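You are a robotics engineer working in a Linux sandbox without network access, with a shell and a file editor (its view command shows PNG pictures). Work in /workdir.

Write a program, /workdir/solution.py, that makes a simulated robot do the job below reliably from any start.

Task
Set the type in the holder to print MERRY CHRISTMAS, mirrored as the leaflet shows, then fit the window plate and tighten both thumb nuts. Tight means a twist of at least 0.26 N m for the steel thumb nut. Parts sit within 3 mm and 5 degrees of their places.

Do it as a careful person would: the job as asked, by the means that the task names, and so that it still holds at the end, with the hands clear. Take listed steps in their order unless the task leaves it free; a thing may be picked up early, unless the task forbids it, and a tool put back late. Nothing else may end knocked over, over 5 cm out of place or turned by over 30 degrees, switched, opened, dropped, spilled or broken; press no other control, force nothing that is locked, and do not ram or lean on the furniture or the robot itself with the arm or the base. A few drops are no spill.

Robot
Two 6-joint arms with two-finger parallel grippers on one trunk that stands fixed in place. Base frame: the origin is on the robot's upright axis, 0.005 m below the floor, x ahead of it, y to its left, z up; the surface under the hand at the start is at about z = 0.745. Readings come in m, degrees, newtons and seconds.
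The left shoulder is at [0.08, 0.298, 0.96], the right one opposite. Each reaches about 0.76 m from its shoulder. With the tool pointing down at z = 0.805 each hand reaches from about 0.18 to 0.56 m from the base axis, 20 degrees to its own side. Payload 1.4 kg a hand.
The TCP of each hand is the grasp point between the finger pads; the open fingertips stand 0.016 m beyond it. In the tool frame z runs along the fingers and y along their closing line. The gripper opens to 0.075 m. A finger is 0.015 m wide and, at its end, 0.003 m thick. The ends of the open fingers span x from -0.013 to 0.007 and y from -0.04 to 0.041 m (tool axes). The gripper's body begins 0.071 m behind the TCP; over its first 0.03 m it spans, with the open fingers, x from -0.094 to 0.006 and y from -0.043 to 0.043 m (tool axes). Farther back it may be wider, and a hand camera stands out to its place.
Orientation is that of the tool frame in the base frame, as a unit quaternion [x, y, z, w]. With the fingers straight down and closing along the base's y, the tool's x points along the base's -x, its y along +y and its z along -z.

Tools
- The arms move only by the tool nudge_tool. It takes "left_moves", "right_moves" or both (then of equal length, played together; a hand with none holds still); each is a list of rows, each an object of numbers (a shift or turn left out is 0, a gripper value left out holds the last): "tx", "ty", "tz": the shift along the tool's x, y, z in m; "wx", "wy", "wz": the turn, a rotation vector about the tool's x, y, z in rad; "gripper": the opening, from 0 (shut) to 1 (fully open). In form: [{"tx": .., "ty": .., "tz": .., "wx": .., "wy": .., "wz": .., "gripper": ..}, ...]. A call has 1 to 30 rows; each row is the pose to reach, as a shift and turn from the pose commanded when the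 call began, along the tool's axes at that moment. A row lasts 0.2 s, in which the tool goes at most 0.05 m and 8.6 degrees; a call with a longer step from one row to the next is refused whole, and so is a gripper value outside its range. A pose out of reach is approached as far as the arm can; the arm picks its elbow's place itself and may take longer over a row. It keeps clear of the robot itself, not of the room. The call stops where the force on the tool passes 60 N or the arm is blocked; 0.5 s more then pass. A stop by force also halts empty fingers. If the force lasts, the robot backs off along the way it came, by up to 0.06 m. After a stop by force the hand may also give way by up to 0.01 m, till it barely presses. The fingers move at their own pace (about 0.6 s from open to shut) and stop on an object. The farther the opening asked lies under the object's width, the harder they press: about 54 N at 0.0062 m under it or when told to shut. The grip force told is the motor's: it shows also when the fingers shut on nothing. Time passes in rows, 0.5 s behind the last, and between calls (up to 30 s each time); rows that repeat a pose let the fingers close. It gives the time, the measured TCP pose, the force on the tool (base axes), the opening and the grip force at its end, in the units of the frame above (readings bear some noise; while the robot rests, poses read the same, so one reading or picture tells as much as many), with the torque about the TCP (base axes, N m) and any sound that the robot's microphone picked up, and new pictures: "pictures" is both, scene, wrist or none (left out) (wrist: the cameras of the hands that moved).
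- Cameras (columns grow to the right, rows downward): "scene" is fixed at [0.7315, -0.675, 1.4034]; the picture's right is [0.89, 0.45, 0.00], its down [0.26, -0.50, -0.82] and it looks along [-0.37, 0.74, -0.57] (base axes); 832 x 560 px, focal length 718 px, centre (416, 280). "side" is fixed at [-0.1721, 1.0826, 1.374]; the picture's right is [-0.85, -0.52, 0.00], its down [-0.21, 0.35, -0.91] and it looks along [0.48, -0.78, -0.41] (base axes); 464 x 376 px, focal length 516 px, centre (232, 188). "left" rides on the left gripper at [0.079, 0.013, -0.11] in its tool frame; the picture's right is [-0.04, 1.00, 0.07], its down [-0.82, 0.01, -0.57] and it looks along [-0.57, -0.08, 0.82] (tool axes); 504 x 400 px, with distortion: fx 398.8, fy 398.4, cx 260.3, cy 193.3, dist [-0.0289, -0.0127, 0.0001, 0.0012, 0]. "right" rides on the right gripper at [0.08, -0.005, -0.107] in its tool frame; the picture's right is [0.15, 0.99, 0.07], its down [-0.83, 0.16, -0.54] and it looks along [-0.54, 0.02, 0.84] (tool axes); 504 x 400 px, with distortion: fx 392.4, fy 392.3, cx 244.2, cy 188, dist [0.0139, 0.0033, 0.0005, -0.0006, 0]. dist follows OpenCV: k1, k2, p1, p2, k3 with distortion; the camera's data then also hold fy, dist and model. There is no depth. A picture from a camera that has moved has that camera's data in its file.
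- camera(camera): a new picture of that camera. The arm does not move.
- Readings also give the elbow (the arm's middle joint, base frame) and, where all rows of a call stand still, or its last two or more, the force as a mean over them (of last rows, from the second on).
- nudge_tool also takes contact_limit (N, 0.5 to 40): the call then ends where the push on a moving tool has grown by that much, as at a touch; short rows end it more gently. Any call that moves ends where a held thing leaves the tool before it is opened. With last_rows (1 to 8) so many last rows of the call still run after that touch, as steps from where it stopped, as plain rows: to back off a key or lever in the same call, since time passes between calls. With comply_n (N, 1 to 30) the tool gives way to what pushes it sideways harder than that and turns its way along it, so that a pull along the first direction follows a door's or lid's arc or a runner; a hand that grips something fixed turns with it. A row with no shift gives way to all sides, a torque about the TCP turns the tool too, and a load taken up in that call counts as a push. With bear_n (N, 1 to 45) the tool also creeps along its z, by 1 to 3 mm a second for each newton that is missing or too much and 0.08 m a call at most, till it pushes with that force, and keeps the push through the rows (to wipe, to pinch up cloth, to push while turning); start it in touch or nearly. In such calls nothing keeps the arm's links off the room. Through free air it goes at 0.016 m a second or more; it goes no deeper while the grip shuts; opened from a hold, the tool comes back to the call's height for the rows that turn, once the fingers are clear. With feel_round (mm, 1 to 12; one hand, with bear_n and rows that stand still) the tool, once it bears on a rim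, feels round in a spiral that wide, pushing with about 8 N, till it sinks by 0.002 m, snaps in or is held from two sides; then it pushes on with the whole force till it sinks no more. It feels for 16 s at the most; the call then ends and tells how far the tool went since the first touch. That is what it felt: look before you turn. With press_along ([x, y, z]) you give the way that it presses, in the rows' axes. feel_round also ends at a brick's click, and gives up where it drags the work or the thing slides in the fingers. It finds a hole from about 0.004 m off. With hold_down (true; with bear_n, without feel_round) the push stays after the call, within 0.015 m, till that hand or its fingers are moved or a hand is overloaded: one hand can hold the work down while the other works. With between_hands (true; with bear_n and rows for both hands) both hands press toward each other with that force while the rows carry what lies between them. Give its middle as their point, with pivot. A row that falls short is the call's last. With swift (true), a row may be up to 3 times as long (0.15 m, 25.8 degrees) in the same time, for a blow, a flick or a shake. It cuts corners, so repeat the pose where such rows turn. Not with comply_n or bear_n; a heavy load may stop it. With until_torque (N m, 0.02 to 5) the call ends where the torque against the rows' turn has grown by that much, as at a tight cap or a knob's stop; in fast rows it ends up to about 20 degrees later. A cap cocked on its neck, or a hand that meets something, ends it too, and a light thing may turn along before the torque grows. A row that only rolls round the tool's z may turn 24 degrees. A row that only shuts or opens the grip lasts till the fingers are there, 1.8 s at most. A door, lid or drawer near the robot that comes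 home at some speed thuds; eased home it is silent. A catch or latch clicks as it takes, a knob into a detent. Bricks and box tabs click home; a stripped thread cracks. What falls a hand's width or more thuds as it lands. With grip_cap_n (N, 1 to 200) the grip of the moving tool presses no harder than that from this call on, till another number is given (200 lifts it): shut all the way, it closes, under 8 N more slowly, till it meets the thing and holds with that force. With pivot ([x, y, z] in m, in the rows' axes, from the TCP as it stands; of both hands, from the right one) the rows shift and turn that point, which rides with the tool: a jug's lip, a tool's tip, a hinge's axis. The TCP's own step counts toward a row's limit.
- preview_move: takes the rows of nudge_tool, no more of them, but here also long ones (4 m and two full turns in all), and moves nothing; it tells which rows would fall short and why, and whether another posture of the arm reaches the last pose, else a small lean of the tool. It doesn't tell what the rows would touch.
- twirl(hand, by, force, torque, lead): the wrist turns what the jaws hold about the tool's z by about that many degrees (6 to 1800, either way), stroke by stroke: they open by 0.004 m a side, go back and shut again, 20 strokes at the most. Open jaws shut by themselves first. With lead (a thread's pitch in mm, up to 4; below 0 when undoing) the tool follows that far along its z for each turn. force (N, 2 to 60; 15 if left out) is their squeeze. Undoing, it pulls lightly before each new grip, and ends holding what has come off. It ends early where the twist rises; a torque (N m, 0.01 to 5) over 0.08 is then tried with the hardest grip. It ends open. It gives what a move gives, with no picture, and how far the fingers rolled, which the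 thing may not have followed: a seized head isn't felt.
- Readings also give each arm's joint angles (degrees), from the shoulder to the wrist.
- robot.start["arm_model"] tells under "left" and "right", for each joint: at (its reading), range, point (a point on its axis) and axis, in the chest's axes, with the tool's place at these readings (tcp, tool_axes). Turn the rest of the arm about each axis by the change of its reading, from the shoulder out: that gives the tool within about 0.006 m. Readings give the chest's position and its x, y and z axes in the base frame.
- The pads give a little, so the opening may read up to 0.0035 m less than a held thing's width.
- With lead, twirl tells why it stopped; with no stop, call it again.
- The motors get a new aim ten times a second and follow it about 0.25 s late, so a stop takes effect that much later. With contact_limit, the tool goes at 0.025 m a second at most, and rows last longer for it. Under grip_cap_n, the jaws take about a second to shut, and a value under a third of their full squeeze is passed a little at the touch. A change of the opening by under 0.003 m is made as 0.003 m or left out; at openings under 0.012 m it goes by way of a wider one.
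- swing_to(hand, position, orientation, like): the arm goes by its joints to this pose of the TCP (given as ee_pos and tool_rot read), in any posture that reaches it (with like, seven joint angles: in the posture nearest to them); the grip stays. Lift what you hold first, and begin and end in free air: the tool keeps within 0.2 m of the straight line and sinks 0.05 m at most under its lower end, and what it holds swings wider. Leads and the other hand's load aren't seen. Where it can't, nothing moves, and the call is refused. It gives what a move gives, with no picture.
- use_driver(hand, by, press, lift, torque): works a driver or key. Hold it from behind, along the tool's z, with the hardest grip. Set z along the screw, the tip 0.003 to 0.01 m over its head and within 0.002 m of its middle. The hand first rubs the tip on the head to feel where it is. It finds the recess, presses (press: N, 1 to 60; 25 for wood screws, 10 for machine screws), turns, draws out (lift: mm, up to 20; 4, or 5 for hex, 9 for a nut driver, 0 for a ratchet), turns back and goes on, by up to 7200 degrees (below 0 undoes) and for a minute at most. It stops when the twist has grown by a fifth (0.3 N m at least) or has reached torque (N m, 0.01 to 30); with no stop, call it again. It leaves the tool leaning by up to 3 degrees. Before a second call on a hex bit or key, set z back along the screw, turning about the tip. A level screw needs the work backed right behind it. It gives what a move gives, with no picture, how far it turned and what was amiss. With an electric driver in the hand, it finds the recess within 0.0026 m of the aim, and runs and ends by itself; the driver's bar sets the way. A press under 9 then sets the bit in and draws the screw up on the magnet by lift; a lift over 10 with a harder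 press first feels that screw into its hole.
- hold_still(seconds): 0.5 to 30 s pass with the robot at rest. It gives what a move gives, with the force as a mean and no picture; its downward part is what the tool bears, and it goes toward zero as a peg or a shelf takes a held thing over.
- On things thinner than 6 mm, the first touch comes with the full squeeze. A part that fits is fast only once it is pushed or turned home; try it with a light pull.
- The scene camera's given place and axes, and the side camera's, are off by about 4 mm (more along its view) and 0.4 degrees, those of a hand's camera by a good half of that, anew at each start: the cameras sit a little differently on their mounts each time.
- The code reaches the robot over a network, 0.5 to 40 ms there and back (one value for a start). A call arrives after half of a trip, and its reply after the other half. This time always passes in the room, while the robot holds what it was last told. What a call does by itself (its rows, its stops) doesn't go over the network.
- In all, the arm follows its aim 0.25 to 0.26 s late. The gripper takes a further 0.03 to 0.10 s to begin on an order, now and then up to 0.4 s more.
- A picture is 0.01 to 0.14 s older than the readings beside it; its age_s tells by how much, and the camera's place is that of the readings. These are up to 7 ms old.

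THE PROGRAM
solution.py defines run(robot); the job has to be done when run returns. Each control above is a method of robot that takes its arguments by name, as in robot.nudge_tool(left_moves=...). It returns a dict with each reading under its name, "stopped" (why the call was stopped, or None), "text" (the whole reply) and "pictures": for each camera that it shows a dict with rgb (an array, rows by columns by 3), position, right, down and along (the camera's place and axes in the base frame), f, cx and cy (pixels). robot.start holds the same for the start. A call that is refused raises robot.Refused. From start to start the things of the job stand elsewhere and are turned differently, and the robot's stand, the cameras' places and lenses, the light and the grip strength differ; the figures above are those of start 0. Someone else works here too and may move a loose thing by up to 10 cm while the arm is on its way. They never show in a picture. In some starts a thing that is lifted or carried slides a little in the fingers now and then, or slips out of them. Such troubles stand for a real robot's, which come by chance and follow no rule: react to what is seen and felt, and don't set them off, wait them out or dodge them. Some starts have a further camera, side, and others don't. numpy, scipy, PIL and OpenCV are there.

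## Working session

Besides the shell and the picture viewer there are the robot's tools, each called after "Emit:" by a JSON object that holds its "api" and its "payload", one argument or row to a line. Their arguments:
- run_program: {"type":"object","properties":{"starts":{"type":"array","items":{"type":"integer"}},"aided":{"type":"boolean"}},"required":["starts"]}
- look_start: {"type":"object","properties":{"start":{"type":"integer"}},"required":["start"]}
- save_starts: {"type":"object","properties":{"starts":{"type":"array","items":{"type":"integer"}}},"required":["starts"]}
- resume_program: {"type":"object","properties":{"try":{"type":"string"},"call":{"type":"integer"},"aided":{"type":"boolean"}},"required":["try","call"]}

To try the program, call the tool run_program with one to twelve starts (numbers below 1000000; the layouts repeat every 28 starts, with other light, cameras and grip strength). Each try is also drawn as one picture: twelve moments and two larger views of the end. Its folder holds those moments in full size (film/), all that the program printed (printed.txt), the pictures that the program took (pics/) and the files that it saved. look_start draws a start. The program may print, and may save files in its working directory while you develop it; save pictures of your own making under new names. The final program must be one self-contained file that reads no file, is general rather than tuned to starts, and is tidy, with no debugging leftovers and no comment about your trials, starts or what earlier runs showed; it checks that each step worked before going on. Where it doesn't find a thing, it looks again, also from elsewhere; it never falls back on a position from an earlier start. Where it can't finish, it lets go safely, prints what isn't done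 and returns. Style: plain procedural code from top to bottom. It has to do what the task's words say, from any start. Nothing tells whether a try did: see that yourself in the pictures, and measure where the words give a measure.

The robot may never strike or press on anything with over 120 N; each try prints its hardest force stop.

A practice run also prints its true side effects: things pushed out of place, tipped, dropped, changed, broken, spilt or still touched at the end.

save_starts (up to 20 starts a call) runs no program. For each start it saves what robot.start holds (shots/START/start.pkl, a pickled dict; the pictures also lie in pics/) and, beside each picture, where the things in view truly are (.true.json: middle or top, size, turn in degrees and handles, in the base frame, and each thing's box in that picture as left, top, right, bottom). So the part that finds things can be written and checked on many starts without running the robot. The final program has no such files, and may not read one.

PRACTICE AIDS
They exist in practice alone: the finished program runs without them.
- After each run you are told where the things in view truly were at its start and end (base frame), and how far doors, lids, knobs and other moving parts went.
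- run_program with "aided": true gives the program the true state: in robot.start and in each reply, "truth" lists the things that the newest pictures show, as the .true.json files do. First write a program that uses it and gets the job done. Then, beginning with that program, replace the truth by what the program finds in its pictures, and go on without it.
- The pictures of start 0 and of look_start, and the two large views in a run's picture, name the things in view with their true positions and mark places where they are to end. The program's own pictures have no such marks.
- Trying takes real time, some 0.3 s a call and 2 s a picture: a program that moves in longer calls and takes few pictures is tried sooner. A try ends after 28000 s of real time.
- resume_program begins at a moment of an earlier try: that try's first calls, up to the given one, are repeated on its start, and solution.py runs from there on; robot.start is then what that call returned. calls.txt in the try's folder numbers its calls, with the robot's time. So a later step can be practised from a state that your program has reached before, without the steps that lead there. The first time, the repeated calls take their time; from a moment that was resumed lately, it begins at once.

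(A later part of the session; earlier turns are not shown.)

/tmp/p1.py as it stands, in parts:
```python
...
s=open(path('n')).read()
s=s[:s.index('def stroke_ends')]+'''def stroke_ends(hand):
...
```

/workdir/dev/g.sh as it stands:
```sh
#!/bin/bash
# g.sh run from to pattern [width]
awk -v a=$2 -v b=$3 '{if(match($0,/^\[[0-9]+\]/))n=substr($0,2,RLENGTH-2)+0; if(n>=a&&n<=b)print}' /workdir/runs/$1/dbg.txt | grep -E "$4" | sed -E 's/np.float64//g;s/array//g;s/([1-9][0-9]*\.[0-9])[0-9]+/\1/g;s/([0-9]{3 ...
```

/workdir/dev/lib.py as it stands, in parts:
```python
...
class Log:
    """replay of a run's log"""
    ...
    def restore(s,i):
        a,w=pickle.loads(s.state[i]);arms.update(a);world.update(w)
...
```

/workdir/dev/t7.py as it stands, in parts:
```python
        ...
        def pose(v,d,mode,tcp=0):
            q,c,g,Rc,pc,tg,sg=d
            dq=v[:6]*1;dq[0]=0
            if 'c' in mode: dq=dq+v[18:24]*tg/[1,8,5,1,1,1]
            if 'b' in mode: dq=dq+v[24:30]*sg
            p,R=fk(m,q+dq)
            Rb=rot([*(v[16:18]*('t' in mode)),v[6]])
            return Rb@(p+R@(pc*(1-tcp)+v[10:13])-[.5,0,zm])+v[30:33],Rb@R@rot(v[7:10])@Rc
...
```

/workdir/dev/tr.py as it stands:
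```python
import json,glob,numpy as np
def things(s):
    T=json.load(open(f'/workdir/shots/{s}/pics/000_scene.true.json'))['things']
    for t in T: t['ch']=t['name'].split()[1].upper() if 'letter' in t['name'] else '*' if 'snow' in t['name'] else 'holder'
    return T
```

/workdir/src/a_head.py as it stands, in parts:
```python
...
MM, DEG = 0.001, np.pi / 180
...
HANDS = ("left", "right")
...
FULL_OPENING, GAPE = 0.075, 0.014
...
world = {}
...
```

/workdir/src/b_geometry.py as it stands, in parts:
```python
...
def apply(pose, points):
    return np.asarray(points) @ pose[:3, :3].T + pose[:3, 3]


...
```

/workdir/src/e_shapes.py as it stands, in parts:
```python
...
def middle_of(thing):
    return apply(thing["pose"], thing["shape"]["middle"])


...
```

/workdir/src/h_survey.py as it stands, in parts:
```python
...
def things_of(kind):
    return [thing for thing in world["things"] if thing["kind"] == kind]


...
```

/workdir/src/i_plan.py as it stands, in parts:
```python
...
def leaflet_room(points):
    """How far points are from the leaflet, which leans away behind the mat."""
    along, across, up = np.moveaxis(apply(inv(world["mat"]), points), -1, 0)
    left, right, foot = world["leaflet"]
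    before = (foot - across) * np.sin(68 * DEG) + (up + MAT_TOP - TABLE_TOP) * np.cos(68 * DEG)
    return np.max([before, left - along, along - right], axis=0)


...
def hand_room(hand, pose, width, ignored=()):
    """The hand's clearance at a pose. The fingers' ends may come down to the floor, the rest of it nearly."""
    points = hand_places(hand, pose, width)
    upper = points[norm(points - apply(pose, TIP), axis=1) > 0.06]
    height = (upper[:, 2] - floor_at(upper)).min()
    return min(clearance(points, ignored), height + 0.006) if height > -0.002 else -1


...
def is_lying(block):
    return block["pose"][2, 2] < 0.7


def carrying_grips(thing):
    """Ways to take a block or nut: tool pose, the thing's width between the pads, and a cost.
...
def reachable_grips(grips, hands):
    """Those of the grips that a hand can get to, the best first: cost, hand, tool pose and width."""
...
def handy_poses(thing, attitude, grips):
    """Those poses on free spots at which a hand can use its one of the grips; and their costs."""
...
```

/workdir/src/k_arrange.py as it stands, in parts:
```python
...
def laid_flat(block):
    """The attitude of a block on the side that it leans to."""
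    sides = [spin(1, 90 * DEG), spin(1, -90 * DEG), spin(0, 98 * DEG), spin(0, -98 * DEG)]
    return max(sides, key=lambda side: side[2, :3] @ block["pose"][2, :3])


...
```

```bash
cd /workdir; cat src/c_motion.py; sed -n '/^def hand_places/,/^def body_room/p;/^def tool_pose/,/^$/p' src/b_geometry.py; grep -n "^def " src/b_geometry.py src/d_vision.py src/e_shapes.py | cut -d: -f3- | tr '\n' ' '
```

```text
# ---------------------------------------------------------------- the hands' shape

def finger_points():
    """Points all over one finger, from its inner face at y = 0."""
    points = []
    for depth in np.r_[0:32:4, 34:91:8] * MM:
        flare = np.interp(depth, (0, 0.03, 0.05, 0.06, 0.066), (0.0055, 0.033, 0.054, 0.072, 0.094))
        thickness = np.interp(depth, (0, 0.028, 0.07), (0.002, 0.007, 0.022))
        points += [(x, y, TIP[2] - depth) for x in np.linspace(-flare, 0.006, 4 + int(flare / 0.011))
                   for y in (0, thickness)]
    return np.array(points)


FINGER = finger_points()
CORNERS = np.array(list(itertools.product((-1, 1), repeat=3)))
CAMERA_BODY = np.vstack([CORNERS * 0.577, np.eye(3), -np.eye(3)]) * [0.014, 0.02, 0.014] + [0.008, 0, -0.02]
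GRIPPER_BODY = CORNERS * [0.05, 0.043, 0.015] - [0.044, 0, 0.086]


def fingers(width):
    return [(FINGER + [0, width / 2, 0]) * [1, side, 1] for side in (1, -1)]


def hand_points(hand, width):
    return np.vstack(fingers(width) + [arms[hand]["camera"][:3, 3] + CAMERA_BODY, GRIPPER_BODY])


def hand_places(hand, poses, width):
    return hand_points(hand, width) @ np.swapaxes(poses[..., :3, :3], -1, -2) + poses[..., None, :3, 3]


def body_room(hand, q):
    """How far the hand, taken as three balls, is from the robot's pedestal and from its shoulder."""
    x, y, z, _ = np.moveaxis(forward(hand, q) @ [[-0.014, 0.088, -0.042], [0] * 3, [-0.02, -0.125, -0.077], [1] * 3], -2, 0)
    pedestal = norm(np.maximum([x - 0.158, np.abs(y) - 0.43, z - 0.853], 0), axis=0)
    shoulder = norm([x - SHOULDER[hand][0], y - SHOULDER[hand][1], np.maximum(z - 0.967, 0)], axis=0) - 0.065
    return (np.minimum(pedestal, shoulder) - [0.052, 0.021, 0.076]).min(-1)


def lowest(hand, poses, width=FULL_OPENING):
    return (poses[..., 2, :3] @ hand_points(hand, width).T).min(-1) + poses[..., 2, 3]


# ---------------------------------------------------------------- moving

def take_readings(reply):
    for hand in HANDS:
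        arm, side = arms[hand], SIDE[hand]
        q = (np.delete(reply[hand + "_joint angles"], 2) - [0, 0, 90, 90, 90, 0]) * DEG * [-side, 1, 1, 1, side, side]
        slope = jacobian(hand, q)[:3]
        miss = reply[hand + "_ee_pos"] - forward(hand, q)[:3, 3]
        arm["q"] = q = q + slope.T @ np.linalg.solve(slope @ slope.T + 0.01 * np.eye(3), miss)
        arm["links"] = np.clip(arm.get("links", q), q - PLAY, q + PLAY)
        arm["width"] = reply[hand + "_gripper_width"]
        arm["held"] = arm.get("held") if arm["width"] > 0.002 else None
    return reply


def tool(hand):
    return true_pose(hand, arms[hand]["links"], arms[hand]["errors"])


def swing(hand, pose):
    """Go to a pose as the motors read it; this also makes the commanded pose known."""
    take_readings(world["robot"].swing_to(hand=hand, position=pose[:3, 3].tolist(),
                                          orientation=Rotation.from_matrix(pose[:3, :3]).as_quat().tolist()))
    arms[hand].update(command=pose, aim=inverse(hand, pose), unsure=False)


def command(hand, joint_rows, width=None, **options):
    """Give the motors a list of aims, one for each row."""
    arm, poses = arms[hand], []
    if arm["unsure"]:
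        with contextlib.suppress(world["robot"].Refused):
            swing(hand, arm["command"])
    for pose in forward(hand, np.asarray(joint_rows)):
        last = poses[-1] if poses else arm["command"]
        step = offset(pose, last)
        parts = 1 + int(max(norm(step[:3]) / 0.049, norm(step[3:]) / (8.4 * DEG)))
        poses += [displaced(last, step * (k + 1) / parts) for k in range(parts)]
    while poses:
        back, rows = inv(arm["command"]), []
        while poses and len(rows) < 30:
            step = offset(back @ poses[0], np.eye(4))
            if norm(step[3:]) > 3.05:
                break
            rows.append(dict(zip(("tx", "ty", "tz", "wx", "wy", "wz"), step.round(7).tolist())))
            arm["command"] = poses.pop(0)
        if width is not None:
            rows[0]["gripper"] = float(np.clip(width / FULL_OPENING, 0, 1))
        reply = take_readings(world["robot"].nudge_tool(**{hand + "_moves": rows}, **options))
        if reply["stopped"] or "out of reach" in reply["text"]:
            for one in HANDS if reply["stopped"] else [hand]:
                arms[one].update(command=forward(one, arms[one]["q"]), aim=arms[one]["q"], unsure=True)
            return reply
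    arm["aim"] = np.array(joint_rows[-1])
    return reply


def dead_band(hand, q):
    """The middle and the half width of the band of aims in which friction keeps each joint still."""
    arm, load = arms[hand], weight_torque(hand, q)
    back, forth = arm["drag"]
    middle = DROOP * load + (back + forth) / 2
    if arm["held"]:
        middle += WEIGHTS[arm["held"]["kind"]] * jacobian(hand, q, arm["hold"][:3, 3])[..., 2, :] / STIFFNESS
    return middle, FRICTION + LOAD_FRICTION * np.abs(load) + (forth - back) / 2


def follow(hand, path, width=None):
    """Lead the joints along a path, one point a row, aiming ahead by their friction and lag."""
    path = np.vstack([arms[hand]["q"], path])
    speed = np.gradient(np.vstack([path[0], path, path[-1]]), axis=0)[1:-1] / 0.2
    middle, friction = dead_band(hand, path)
    rows = path + middle + friction * np.tanh(speed / (0.1 * DEG)) + LAG * speed
    return command(hand, np.clip(np.vstack([rows, path[-1] + middle[-1]]), *JOINT_RANGE), width)


def grip(hand, width, force=200):
    """Open or shut the fingers while the arm stays as it is."""
    command(hand, [arms[hand]["aim"]] * 3, width, grip_cap_n=force)
    return arms[hand]["width"]


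def press(hand, force, twist=0.0):
    """Have the motors press the fingers' ends down and twist them clockwise. Gives the twist that is then read."""
    arm = arms[hand]
    torque = jacobian(hand, arm["q"], PADS).T @ (0, 0, -force, 0, 0, -twist)
    middle, friction = dead_band(hand, arm["q"])
    aim = arm["q"] + middle + torque / STIFFNESS + friction * np.tanh(torque / 0.2)
    return command(hand, [*np.linspace(arm["aim"], aim, 4)[1:], aim])[hand + "_ft_torque"][2]


def miss_of(hand, links, goal, point):
    there = shift(*point)
    return offset(goal @ there, true_pose(hand, links, arms[hand]["errors"]) @ there)


def step_to(hand, goal, slack, point=TIP, pace=0.006, width=None):
    """One short move. The big joints stick and slip, so it uses as few of them as the slack allows.

    slack: how far the point may end off sideways and in height, and the tool in tilt and in yaw."""
    arm, allowed = arms[hand], np.repeat(slack, (2, 1, 2, 1))
    for big in ((), (1,), (0,), (0, 1), (1, 2), (0, 1, 2)):
        joints, links = list(big) + [3, 4, 5], arm["links"].copy()
        for _ in range(3):
            slope = jacobian(hand, links + arm["errors"][6:12], point)[:, joints] / allowed[:, None]
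            pull = slope.T @ (miss_of(hand, links, goal, point) / allowed)
            links[joints] += np.linalg.solve(slope.T @ slope + 100 * np.eye(len(joints)), pull)
        if np.abs(miss_of(hand, links, goal, point) / allowed).max() < 0.8:
            break
    change = links - arm["links"]
    start, moving = arm["q"], np.abs(change) > 0.03 * DEG
    target = np.clip(np.where(moving, links + PLAY * np.sign(change), start), *JOINT_RANGE)
    rows = 1 + int(max(norm(miss_of(hand, arm["links"], goal, point)[:3]), 0.1 * np.abs(change).max()) / pace)
    follow(hand, np.linspace(start, target, rows + 1)[1:], width)
    return target - start, arm["q"] - start


def steer(hand, goal, slack, point=TIP, tries=6, touching=False):
    """Bring the tool to a pose close by. What it learns of the joints' friction is kept unless it touches something."""
    arm, drag = arms[hand], arms[hand]["drag"]
    for count in range(tries + 1):
        there = np.all(np.abs(miss_of(hand, arm["links"], goal, point)) < np.repeat(slack, (2, 1, 2, 1)))
        dbg("   steer", miss_of(hand, arm["links"], goal, point) / np.repeat((MM, DEG), 3))
        if there or count == tries:
            arm["drag"] = drag if touching else arm["drag"]
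            return there
        wanted, got = step_to(hand, goal, slack, point)
        short = np.clip(wanted - got, -0.4 * DEG, 0.4 * DEG) * [wanted < -0.05 * DEG, wanted > 0.05 * DEG]
        arm["drag"] = np.clip(arm["drag"] + 0.3 * short, -0.6 * DEG, 0.6 * DEG)


def ramp(count):
    """How much of a move is done after each row, for one that takes so many rows at full speed."""
    rows = np.arange(int(count) + 3)
    progress = np.cumsum(np.minimum(np.minimum(rows + 1, rows[::-1] + 0.4), 3))
    return progress / progress[-1]


def raised(hand, pose):
    """The pose lifted clear of everything on the table; far out, it also comes a little nearer."""
    lift = max(TRAVEL_HEIGHT - lowest(hand, pose), 0)
    inward = (SHOULDER[hand] - pose[:3, 3]) * [1, 1, 0]
    poses = shift(*(np.linspace(0, lift, 6)[:, None] * inward / norm(inward) + [0, 0, lift]).T) @ pose
    return poses[np.minimum(readings_for(hand, poses)[1], 10 * DEG).argmax()]


def travel(hand, goal, width=None):
    """Up, across above the things, and down to the goal."""
    arm, start = arms[hand], tool(hand)
    up = readings_for(hand, np.linspace(start, raised(hand, start), 4))[0]
    down = readings_for(hand, np.linspace(raised(hand, goal), goal, 4))[0]
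    across = np.linspace(up[-1], down[0], 12)[1:-1]
    poses = true_pose(hand, across, arm["errors"])
    points = hand_places(hand, poses, FULL_OPENING)
    if arm["held"]:
        points = np.hstack([points, [apply(pose @ arm["hold"], arm["held"]["shape"]["corners"]) for pose in poses]])
    lift = np.maximum(TRAVEL_HEIGHT - points[..., 2], 1.3 * (0.015 - leaflet_room(points)) if "leaflet" in world else 0)
    across[:, 1] -= np.maximum(lift / np.maximum(norm((points - SHOULDER[hand])[..., :2], axis=2), 0.2), 0).max(1)
    path = np.clip(np.vstack([arm["q"], up[1:], across, down]), *JOINT_RANGE)
    poses = forward(hand, path)
    steps = np.array([offset(b, a) for a, b in zip(poses, poses[1:])])
    effort = np.max([norm(steps[:, :3] / [0.04, 0.04, 0.02], axis=1), norm(steps[:, 3:], axis=1) / (6.5 * DEG),
                     np.abs(np.diff(path, axis=0)).max(1) / (8 * DEG)], axis=0)
    effort = np.r_[0, np.cumsum(effort + 1e-6)]
    progress = effort[-1] * ramp(effort[-1])
    follow(hand, np.array([np.interp(progress, effort, joint) for joint in path.T]).T, width)
    arm.update(links=arm["q"], drag=0.6 * arm["drag"])


def rest_pose(hand):
    return tool_pose((0.24, 0.53 * SIDE[hand], 0.92), 40 * DEG * SIDE[hand], 10 * DEG)


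def work_with(hand):
    """Get the other hand out of the way."""
    other = OTHER[hand]
    if norm(offset(rest_pose(other), tool(other))[:3]) > 0.05:
        travel(other, rest_pose(other))


def wake(robot):
    world.clear()
    world.update(robot=robot, unit=1.03 * MM, things=[], reserved=[], failed=[], searches=0)
    for hand in HANDS:
        picture = robot.start["pictures"][hand]
        axes = Rotation.from_matrix(np.c_[picture["right"], picture["down"], picture["along"]]).as_matrix()
        read = pose_of(robot.start[hand + "_ee_pos"], Rotation.from_quat(robot.start[hand + "_tool_rot"]).as_matrix())
        mount = inv(read) @ pose_of(picture["position"], axes)
        arms[hand] = {"mount": mount, "camera": mount, "errors": np.zeros(18), "drag": np.zeros((2, 6)),
                      "optics": optics_of(picture)}
    for hand in HANDS:
        swing(hand, rest_pose(hand))
    take_readings(robot.hold_still(seconds=0.5))


def tool_pose(position, yaw, pitch):
    """Fingers down, closing across the direction yaw and leaning along it by pitch."""
    return shift(*position) @ spin(2, yaw) @ spin(1, np.pi - pitch)

def turn(vector): def turn_vector(matrix): def shift(x=0.0, y=0.0, z=0.0): def spin(axis, angle): def pose_of(position, axes): def displaced(pose, step): def offset(pose, start): def apply(pose, points): def heading(pose): def wrap(angle, period=2 * np.pi): def tool_pose(position, yaw, pitch): def joint_frames(hand, q): def forward(hand, q): def jacobian(hand, q, point=(0, 0, 0)): def inverse(hand, pose): def weight_torque(hand, q): def joint_errors(hand, q, errors): def true_pose(hand, q, errors): def base_error(errors): def readings_for(hand, pose, rounds=4): def optics_of(picture): def view_of(picture, pose): def blot(mask, pixels): def past_fingers(hand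, width): def look(hand): def project(view, points): def sight_lines(view, pixels): def sample(image, pixels): def redness(rgb): def level_grid(low, high, z, step): def behind(eye, points, boxes, slack=0.2 * MM): def in_sight(view, shape, pose, covers=()): def edge_pixels(view, edges, pose): def edge_strength(view, pixels, normals, signed): def edge_merit(view, pixels, normals, signed): def merits(views, shape, pose, shifts, covers=()): def merit(views, shape, pose, covers=()): def edge_matches(view, edges, pose, reach): def fit(views, shape, pose, spread, reaches=(4, 2.5, 1.5), covers=(), axes=np.eye(3), prior=None): def edge_line(start, end, step, face=(0, 0, 0)): def edge_loop(corners, z, step, face=(0, 0, 0)): def rectangle(half_x, half_y, y=0.0): def circle(radius, count, x=0.0): def box(half_x, half_y, bottom, top, x=0.0, y=0.0): def shape_of(edges, boxes, unit): def square_shifts(reach, step): def holder_shape(unit): def plate_shape(unit): def nut_shape(unit): def ink(sign): def block_shape(unit, sign=None): def battens_shape(unit): def thing_of(kind, pose, sign=None): def middle_of(thing): def top_edges(thing): def whole_shape(thing): def covers_for(thing): def off_mat(points): def floor_at(points): def resting(shape, axes, place, floor): 
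```

```bash
cd /workdir/dev; cat pics.py; python pics.py 030_start20 /tmp/a.png 3 0.8 117-125; python pics.py 030_start2 /tmp/b.png 3 0.8 156-164; python pics.py 030_start27 /tmp/c.png 3 0.8 124-131; python -c "
import cv2,numpy as np
ims=[cv2.imread('/tmp/%s.png'%n) for n in 'abc'];print([i.shape for i in ims]);cv2.imwrite('/tmp/d.png',np.vstack([i[:320] for i in ims]))"
```

```text
"""pics.py run out cols scale call..."""
from lib import *
L=Log(sys.argv[1]);cols,sc=int(sys.argv[3]),float(sys.argv[4]);ims=[]
ids=[]
for a in sys.argv[5:]:
    if '-' in a: lo,hi=map(int,a.split('-'));ids+=[i for i in range(lo,min(hi+1,len(L.calls))) if L.calls[i][0]=='camera']
    else: ids.append(max(i for i in range(int(a)+1) if L.calls[i][0]=='camera'))
for i in ids:
    h,p=L.pic(i);im=cv2.resize(cv2.convertScaleAbs(p['rgb'][...,::-1],alpha=1.25),None,fx=sc,fy=sc,interpolation=cv2.INTER_AREA if sc<1 else cv2.INTER_CUBIC);cv2.putText(im,f'{i} {h}',(3,14),0,0.5,(0,255,255),1);ims.append(im)
H=max(i.shape[0] for i in ims);W=max(i.shape[1] for i in ims);M=np.zeros(((len(ims)+cols-1)//cols*H,cols*W,3),np.uint8)
for k,i in enumerate(ims): M[k//cols*H:k//cols*H+i.shape[0],k%cols*W:k%cols*W+i.shape[1]]=i
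cv2.imwrite(sys.argv[2],M,[cv2.IMWRITE_JPEG_QUALITY,92])
[(320, 1209, 3), (320, 1209, 3), (320, 1209, 3)]
```

View /tmp/d.png

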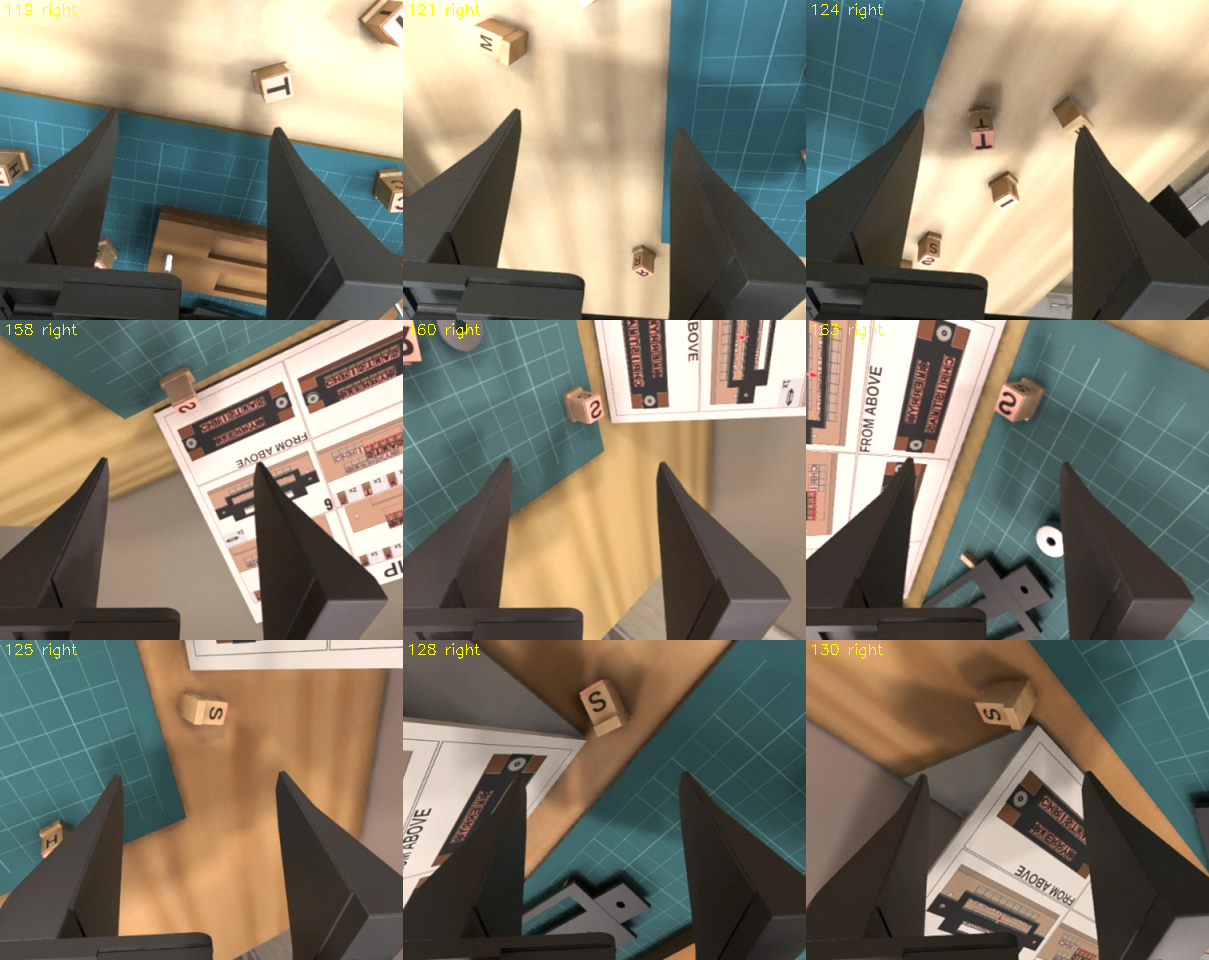

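```bash
cd /workdir/dev; cat > k1.py <<'E'
from lib import *
L=Log('030_start27');L.restore(max(k for k in L.state if k<205))
b=[t for t in things_of('block') if is_lying(t)][0]
print(world['leaflet'],world['mat size'],apply(inv(world['mat']),middle_of(b))/MM,leaflet_room(apply(b['pose'],b['shape']['corners'])).min())
print(b['pose'])
G=carrying_grips(b);R=reachable_grips(G,HANDS);print(len(G),len(R))
for c,h,p,w in R[:12]: print(round(c,2),h,round(w/MM),round(hand_room(h,p,w+GAPE,[b])/MM,1),np.arccos(-p[2,2])/DEG)
al=np.array([-pose[:3, 2] @ b["pose"][:3, 2] for pose, _, _ in G])
steep = min((one for one, along in zip(G, al) if along > 0.62), key=lambda one: one[2], default=G[0]);print(steep)
goals,costs=handy_poses(b, laid_flat(b), [(hand, steep) for hand in HANDS]);print(len(goals))
E
python k1.py; cd ..; for s in 6 10 14 25; do echo "== $s"; cat runs/030_start$s/printed.txt | head -3; bash dev/g.sh 030_start$s 140 9999 'inspected|FOUND|TAKE|gripped|again|confirm' 130 | tail -18; done
```

```text
(np.float64(-0.22999999999999987), np.float64(0.20400000000000051), np.float64(0.1874893341064453)) [0.34 0.16] [238.03 184.6    3.07] 0.01933077977317707
[[ 0.45  0.14  0.88  0.68]
 [ 0.89 -0.06 -0.45 -0.24]
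 [-0.01  0.99 -0.15  0.75]
 [ 0.    0.    0.    1.  ]]
850 54
0.66 right 18 10.6 50.001052614297414
0.7 right 18 10.6 53.00094530246539
0.72 right 18 10.7 45.001254452807
0.73 right 18 -1000.0 56.000846144150806
1.84 right 21 11.7 44.922373515892005
1.9 right 21 11.0 49.92217991226185
1.91 right 18 10.7 40.0014949917615
1.93 right 21 8.3 52.92207701364807
1.96 right 21 9.3 39.92260435324748
1.97 right 21 -1000.0 55.921981954802924
2.03 right 21 -1000.0 56.07963718453485
2.09 right 21 7.3 53.07973187058888
(array([[-0.57,  0.45, -0.68,  0.71],
       [ 0.3 ,  0.89,  0.34, -0.25],
       [ 0.77, -0.01, -0.64,  0.76],
       [ 0.  ,  0.  ,  0.  ,  1.  ]]), np.float64(0.017842022267226552), np.float64(0.6307171391686036))
0
== 6
16 2 nut r690 t41;
3 moves, left:  16 2
plate True 0.63
[148] gripped 26.4 26.3
[155] confirm nut 0.39 [-3.6 0.31 -3.7 0. 0.01 0.]
[155] TAKE nut None [316 20.3 749] left 0.20 to [320 80. 740] lean 0
[157] confirm nut 0.26 [5.3 0.36 -0.04 -0.01 -0. -0.]
[157] again
[164] inspected [316 20.3 760] ('nut', None, (0.76), ([320, 15.2, 746]), (0.04))
[164] TAKE plate None [641 -60.5 760] right 2.4 to [390 -450 740] lean 27.7
[168] confirm plate 0.65 [0.73 0.07 -1.1 -0.35 -0.09 0.21]
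[173] gripped 15.2 16.2
== 10
16 2 nut r690 t1;
1 moves, left:  16 2
plate True 0.36
[154] inspected [172 148 760] None
[160] inspected [340 384 760] None
[166] inspected [396 348 760] None
[173] inspected [712 -244 760] None
[181] inspected [404 304 760] None
[187] inspected [620 372 760] None
[193] inspected [420 68. 760] None
[201] inspected [744 -228 760] None
[209] inspected [612 316 760] None
[209] FOUND AREM**SSYCRTHIMR 2 0.63
[209] TAKE nut None [715 -82.6 754] right 1.1 to [360 -460 740] lean 50
[212] confirm nut 0.72 [1.1 -1.7 0.87 0.03 -0.02 0.]
[217] gripped 26.1 27.3
[224] confirm nut 0.64 [0.58 3.0 1.8 -0.02 -0.01 -0.]
[224] TAKE plate None [634 87.9 758] left 1.1 to [420 360 748] lean 23.6
[227] confirm plate 0.63 [0.67 1.6 1.2 -0.11 -0.25 0.14]
[232] gripped 33.6 35.1
[239] confirm plate 0.66 [-2.4 -1.0 -0.3 -0.17 0.1 0.67]
== 14
16 2 block r711 t41; M r197 t0;
2 moves, left:  16 2
real 334 cpu 34 MB 259
[141] inspected [400 -244 760] None
[149] inspected [644 424 760] None
[155] inspected [352 404 760] None
[161] inspected [668 336 760] None
[169] inspected [636 -192 760] None
[178] inspected [400 204 760] None
[185] inspected [380 196 760] None
[185] FOUND RRASCY*RETIH*M?? 2 0.63
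[185] TAKE block None [710 12.7 757] left 12.3 to [308 470 748] lean 56.6
[187] confirm block 0.51 [3.2 1.2 -1.0 1.2 1.9 -0.51]
[196] gripped 19.6 25.5
[203] confirm block 0.51 [-0.55 1.3 0.35 0.34 -0.46 -0.44]
[203] TAKE block M [239 219 755] left 0.31 to [320 140 740] lean 15
[205] confirm block 0.61 [-2.7 0.15 0.26 0.81 0.51 1.5]
[208] gripped 17.4 18
[215] confirm block 0.63 [-1.3 -0.31 -0.7 -0.16 0.88 -0.02]
== 25
16 2 E r632 t0; * r615 t0; S r604 t0; M r191 t0; Y r173 t0;
5 moves, left:  16 2
real 326 cpu 29 MB 231
[165] gripped 17.3 18.3
[172] confirm block 0.65 [-0.77 -2.0 0.56 -0.6 -0.07 -1.1]
[172] TAKE block * [626 60.3 761] left 0.52 to [440 280 740] lean 40
[175] confirm block 0.60 [0.52 2.7 0.87 -0.09 0.1 0.92]
[179] gripped 17.8 18.3
[186] confirm block 0.57 [3.5 -0.54 1.7 0.11 0.41 -0.08]
[186] TAKE block S [663 -307 752] right 0.97 to [460 100 748] lean 35
[189] confirm block 0.62 [0.15 -1.8 -0.87 0.71 0.62 1.4]
[194] gripped 17.5 18.3
[201] confirm block 0.69 [-2.3 0.8 0.6 -0.17 -0.02 0.76]
[201] TAKE block M [246 -257 752] right 0.05 to [320 40. 740] lean 0.07
[203] confirm block 0.53 [-0.65 0.92 2.0 -0.6 0.3 0.23]
[206] gripped 15.7 16.5
[213] confirm block 0.61 [0.03 1.6 0.4 -0.16 1.0 0.81]
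[213] TAKE block Y [189 -414 753] right 1.9 to [260 -500 740] lean 40
[215] confirm block 0.69 [2.5 0.85 -0.87 -0.73 0.18 1.2]
[219] gripped 17.5 18.3
[226] confirm block 0.56 [-0.27 -0.44 0.39 -0.36 0.06 4.1]
```

```bash
cd /workdir; cat src/m_plate.py; bash dev/g.sh 030_start27 205 9999 '.' 150 | head -20
```

```text
# ---------------------------------------------------------------- fitting the plate

def edge_grip(plate, x, y, closing, pitch, width, depth=0.0005):
    """A grip on two upright edges of the plate, with the fingers' ends so far below its lower face."""
    unit, height = world["unit"], 0.004 * np.cos(pitch) + 0.006 * abs(np.sin(pitch))
    return plate["pose"] @ grip_pose((x * unit, y * unit, height - depth), closing, pitch), width * unit, abs(pitch)


def tab_grips(plate, end):
    """Grips across a tab, with the camera beyond its end."""
    return [edge_grip(plate, end * STUD_X, 0, (0, -end, 0), pitch * DEG, 34, 0.003) for pitch in (-8, 10, 20, 30)]


def bar_grips(plate):
    """Grips on the middle bar, a little toward the camera so that it sees where a window ends."""
    return [edge_grip(plate, -12 * side, 0, (0, side, 0), pitch * DEG, 20.6)
            for pitch in (10, 20, 0, 30, 40, -10, -20, -30) for side in (1, -1)]


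def corner_grips(plate):
    """Grips on a corner, with one finger in a window."""
    return [edge_grip(plate, end * (window + 97.5) / 2, y, (side, 0, 0), pitch * DEG, 97.5 - window)
            for y, window in ((-24.4, 81.5), (24.4, 64)) for end in (1, -1) for side in (1, -1) for pitch in range(16, 57, 4)]


def beneath_plate():
    """What the plate may be lying on."""
    return [world["holder"]] + seated_things() + things_of("battens")


def plate_room(plate, pose):
    """The plate's clearance at a pose."""
    points = apply(pose, level_grid((-140, -50), (141, 51), 2, 20.0).reshape(-1, 3) * world["unit"])
    return clearance(points, [plate]) if in_work_area(points).all() and points[:, 0].min() > 0.22 else -1


def over_type():
    """The pose in which the plate is held just above the type."""
    return above(world["holder"]["pose"], 25 * world["unit"])


def plate_stages(plate):
    """Free, level places for the plate, and their costs: low where a hand can take it by its bar to the holder."""
    spots = level_grid((0.3, -0.45), (0.61, 0.451), 0, 0.03).reshape(-1, 3)
    spots[:, 2] = floor_at(spots)
    poses = (shift(*spots.T)[:, None] @ spin(2, heading(world["mat"]) + np.arange(0, 360, 15) * DEG)).reshape(-1, 4, 4)
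    core, rim = (off_mat((CORNERS * size * world["unit"]) @ np.swapaxes(poses[:, :3, :3], 1, 2) + poses[:, None, :3, 3])
                 for size in ((60, 25, 0), (140, 50, 0)))
    poses = poses[(core.max(1) < 0) | (rim.min(1) > 0) & (core.min(1) > 0.025)]
    costs = np.full(len(poses), np.inf)
    for hand, (pose, _, cost) in itertools.product(HANDS, bar_grips(plate)[:6]):
        own = inv(plate["pose"]) @ pose
        costs = np.minimum(costs, cost + min(2 * strain(hand, over_type() @ own), 8) + 3 * strain(hand, poses @ own))
    good = [k for k in np.flatnonzero(np.isfinite(costs)) if plate_room(plate, poses[k]) > 0.008]
    return poses[good], costs[good]


def lay_plate(hand):
    """Hold the plate close over the type, its holes above the studs, and let it slide down. Tells whether it did."""
    carry(hand, above(over_type(), 0.018))
    for height, reach in ((29, 0.01), (26, 0.003), (25, 0.003)):
        view = see_held(hand)
        if not (view and confirm(view, world["holder"], reach)):
            return False
        dbg("  plate over", offset(over_holder(hand), np.eye(4)) / np.repeat((MM, DEG), 3))
        line_up(hand, shift(0, 0, height * world["unit"]), (0.0004, 0.0015, 0.8 * DEG, 0.15 * DEG))
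    let_go(hand, 0.005)
    return True


def hole_miss(hand):
    """How far the plate's hole at a hand's side is from the foot of its stud, in the holder's axes."""
    hole = stud_place(-SIDE[hand], 0)
    return apply(inv(world["holder"]["pose"]) @ world["plate"]["pose"], hole) - hole


def plate_is_laid():
    return all(norm(hole_miss(hand)[:2]) < 0.025 for hand in HANDS)


def ease_plate(hand):
    """Lift the plate's end at the hand's side a little, and lower it again with its hole over the stud."""
    holder, plate, unit, end = world["holder"], world["plate"], world["unit"], -SIDE[hand]
    hole, far = stud_place(end, 0), hole_miss(OTHER[hand])
    aims = [(0.3, 0), (1.8, 0), (0.3, 1.4), (0.3, -1.4), (-1.3, 0), (3.3, 0), (-2.8, 0)]

    def at(outward, across, up):
        tilt, yaw = np.array([far[2] - up * unit, across * MM - far[1]]) / (2 * hole[0])
        return shift(*hole + [end * outward * MM, across * MM, up * unit]) @ spin(2, yaw) @ spin(1, tilt) @ shift(*-hole)

    plan = plan_move(plate, tab_grips(plate, end), plate["pose"][None], hands=[hand], ignored=[holder] + seated_things())
    work_with(hand)
    dbg("EASE", hand, hole_miss(hand) / MM, far / MM)
    if plan and close_on(plate, plan):
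        arms[hand]["held"] = plate
        for outward, across in aims[:1 if abs(far[1]) > 0.003 else None]:
            rise_to(hand, 26 * unit, hole)
            view = see_held(hand)
            if view:
                confirm(view, holder, 0.006)
            elif not arms[hand]["held"]:
                break
            line_up(hand, at(outward, across, 24), (0.0005, 0.0012, 1 * DEG, 0.3 * DEG), hole, tries=5, touching=True)
            if sinks(hand, at(outward, across, 11), hole):
                break
        let_go(hand)


def inspect_plate():
    """Look how the plate lies. Tells whether it is on the holder, be it down or still on top of studs or type."""
    holder, plate, trials = world["holder"], world["plate"], []
    seat = inv(holder["pose"]) @ plate["pose"]
    seat = shift(*seat[:2, 3]) @ spin(2, heading(seat))
    plate["pose"] = above(holder["pose"] @ seat, 0.01)
    view = see_holder()
    for up, tilt in ((0, 0), (16.5, 0), (22, 0), (9, 4.3), (9, -4.3)):
        plate["pose"] = above(holder["pose"] @ seat, up * world["unit"]) @ spin(1, tilt * DEG)
        trials.append(refit(view, plate, (0.005, 0.005, 0.0001, 0.001, 0.001, 0.05), 0.016))
    score, plate["pose"] = max(trials, key=lambda trial: trial[0])
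    dbg("  PLATE", np.array([trial[0] for trial in trials]), offset(inv(holder["pose"]) @ plate["pose"], np.eye(4)) / np.repeat((MM, DEG), 3))
    return score > 0.4


def fit_plate():
    """Bring the plate within easy reach and the right way round, and lay it over the type."""
    plate = world["plate"]
    for count in range(20):
        if plate_is_laid():
            high = [hand for hand in HANDS if hole_miss(hand)[2] > 0.008 or norm(hole_miss(hand)[:2]) > 0.004]
            if not high:
                plate["seat"] = np.eye(4)
                inspect_type()
                true_up_type(0.0026)
                return
            ease_plate(high[count % len(high)])
        else:
            set_type()
            plan = plan_move(plate, bar_grips(plate), over_type()[None], ignored=beneath_plate())
            if not plan and make_ready([plate]):
                continue
            if plan and not (take(plate, plan) and lay_plate(plan["hand"])) and set_aside(plan["hand"]):
                inspect_type()
                continue
        mark("plate")
        if not (plate_is_laid() and inspect_plate()):
            find_again(plate)
            if plate_is_laid():
                inspect_plate()
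    raise Unfinished("the plate did not go on")


[205] confirm block 0.66 [1.3 -1.6 -1.0 0.32 1.1 0.54]
[205] MARK shunted
[205] TAKE plate None [616 0.56 760] left 3 to [300 360 740] lean 39.7
[208] confirm plate 0.57 [0.37 -1.6 -2.3 -0.6 0.57 0.7]
[210] steer [0.83 2.0 -1.1 0.04 0.26 0.33]
[211] steer [-0.32 0.87 -1.3 -0.17 0.55 -0.14]
[211] before closing [-22.6 70.5 -42.4 -67.9 12.5 10.7] False
[212] gripped 0 16.8
[249] MARK shunted
```

```bash
cd /workdir; bash dev/g.sh 030_start6 164 9999 '.' 150 | head -14; cd dev; cat > k2.py <<'E'
from lib import *
for run,lo,hi in (('030_start6',170,178),('030_start27',208,216)):
    L=Log(run)
    for i in range(lo,hi):
        n,k,r=L.calls[i]
        h='left' if 'left_moves' in k else 'right'
        if n!='camera': print(i,n,h,np.array(r[h+'_ee_pos'])*1000,r[h+'_gripper_width'],r[h+'_finger_force'],r[h+'_wrist_force'],r['stopped'],[l for l in r['text'].split('\n') if 'sound' in l or 'heard' in l])
E
python k2.py; python pics.py 030_start6 /tmp/a.png 3 0.8 168 176-181; python pics.py 030_start27 /tmp/b.png 3 0.8 208 214-220;  python -c "
import cv2,numpy as np
ims=[cv2.imread('/tmp/%s.png'%n) for n in 'ab'];print([i.shape for i in ims]);cv2.imwrite('/tmp/d.png',np.vstack([i[:320] for i in ims]))"; cd ..; grep -h -A9 "TAKE plate" runs/02[5-9]_*/dbg.txt runs/030_*/dbg.txt | grep -E "TAKE plate|gripped" | sed -E 's/TAKE plate None//; s/\[[0-9]+\]//; s/ +/ /g' | awk '/lean/{l=$NF;next}{print "lean",l,$0}' | awk '$5<18||$5>28' | head -50 | paste - - -
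```

```text
[164] nut 0.76
[164] standing 0.91 ('T', (0.1))
[164] inspected [316 20.3 760] ('nut', None, (0.76), ([320, 15.2, 746]), (0.04))
[164] MARK shunted
[164] TAKE plate None [641 -60.5 760] right 2.4 to [390 -450 740] lean 27.7
[168] confirm plate 0.65 [0.73 0.07 -1.1 -0.35 -0.09 0.21]
[170] steer [0.68 -2.1 1.2 -0.04 -0.15 -0.04]
[171] steer [0.81 0.28 1.4 0.59 -0.02 0.29]
[172] steer [0.27 -0.03 0.91 0.48 0.02 0.05]
[172] before closing [15.5 70.1 -46.1 -49.3 -6.9 -11.2] False
[173] gripped 15.2 16.2
[175] STOPPED stopped in row 5 (right hand): the held thing left the tool; the commanded pose is now the measured one
[175] SAID nudge_tool {'stopped in row 5 (right hand)': 'the held thing left the tool; the commanded pose is now the measured one'}
[210] MARK shunted
[(640, 1209, 3), (640, 1209, 3)]
lean 44.2  gripped 16.1 17.1	lean 44.2  gripped 16.1 17.1	lean 22.7  gripped 33.6 35.1
lean 38.8  gripped 31.9 33	lean 50.1  gripped 14.9 15.8	lean 26.9  gripped 30.8 32
lean 35.7  gripped 32.3 33.6	lean 27.3  gripped 29.6 31	lean 23.8  gripped 33.4 35.1
lean 32.3  gripped 30.8 32.2	lean 23.6  gripped 33.6 35.1	lean 43.5  gripped 31.5 32.8
lean 44.2  gripped 14.4 15.7	lean 39.6  gripped 30.5 32.2	lean 39.6  gripped 34.2 35.1
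lean 39.7  gripped 0 16.8	lean 43.1  gripped 33.4 34.7	lean 27.7  gripped 15.2 16.2Traceback (most recent call last):
  File "/workdir/dev/k2.py", line 7, in <module>
    if n!='camera': print(i,n,h,np.array(r[h+'_ee_pos'])*1000,r[h+'_gripper_width'],r[h+'_finger_force'],r[h+'_wrist_force'],r['stopped'],[l for l in r['text'].split('\n') if 'sound' in l or 'heard' in l])
                                                                                                                                                      ~^^^^^^^^
KeyError: 'text'
```

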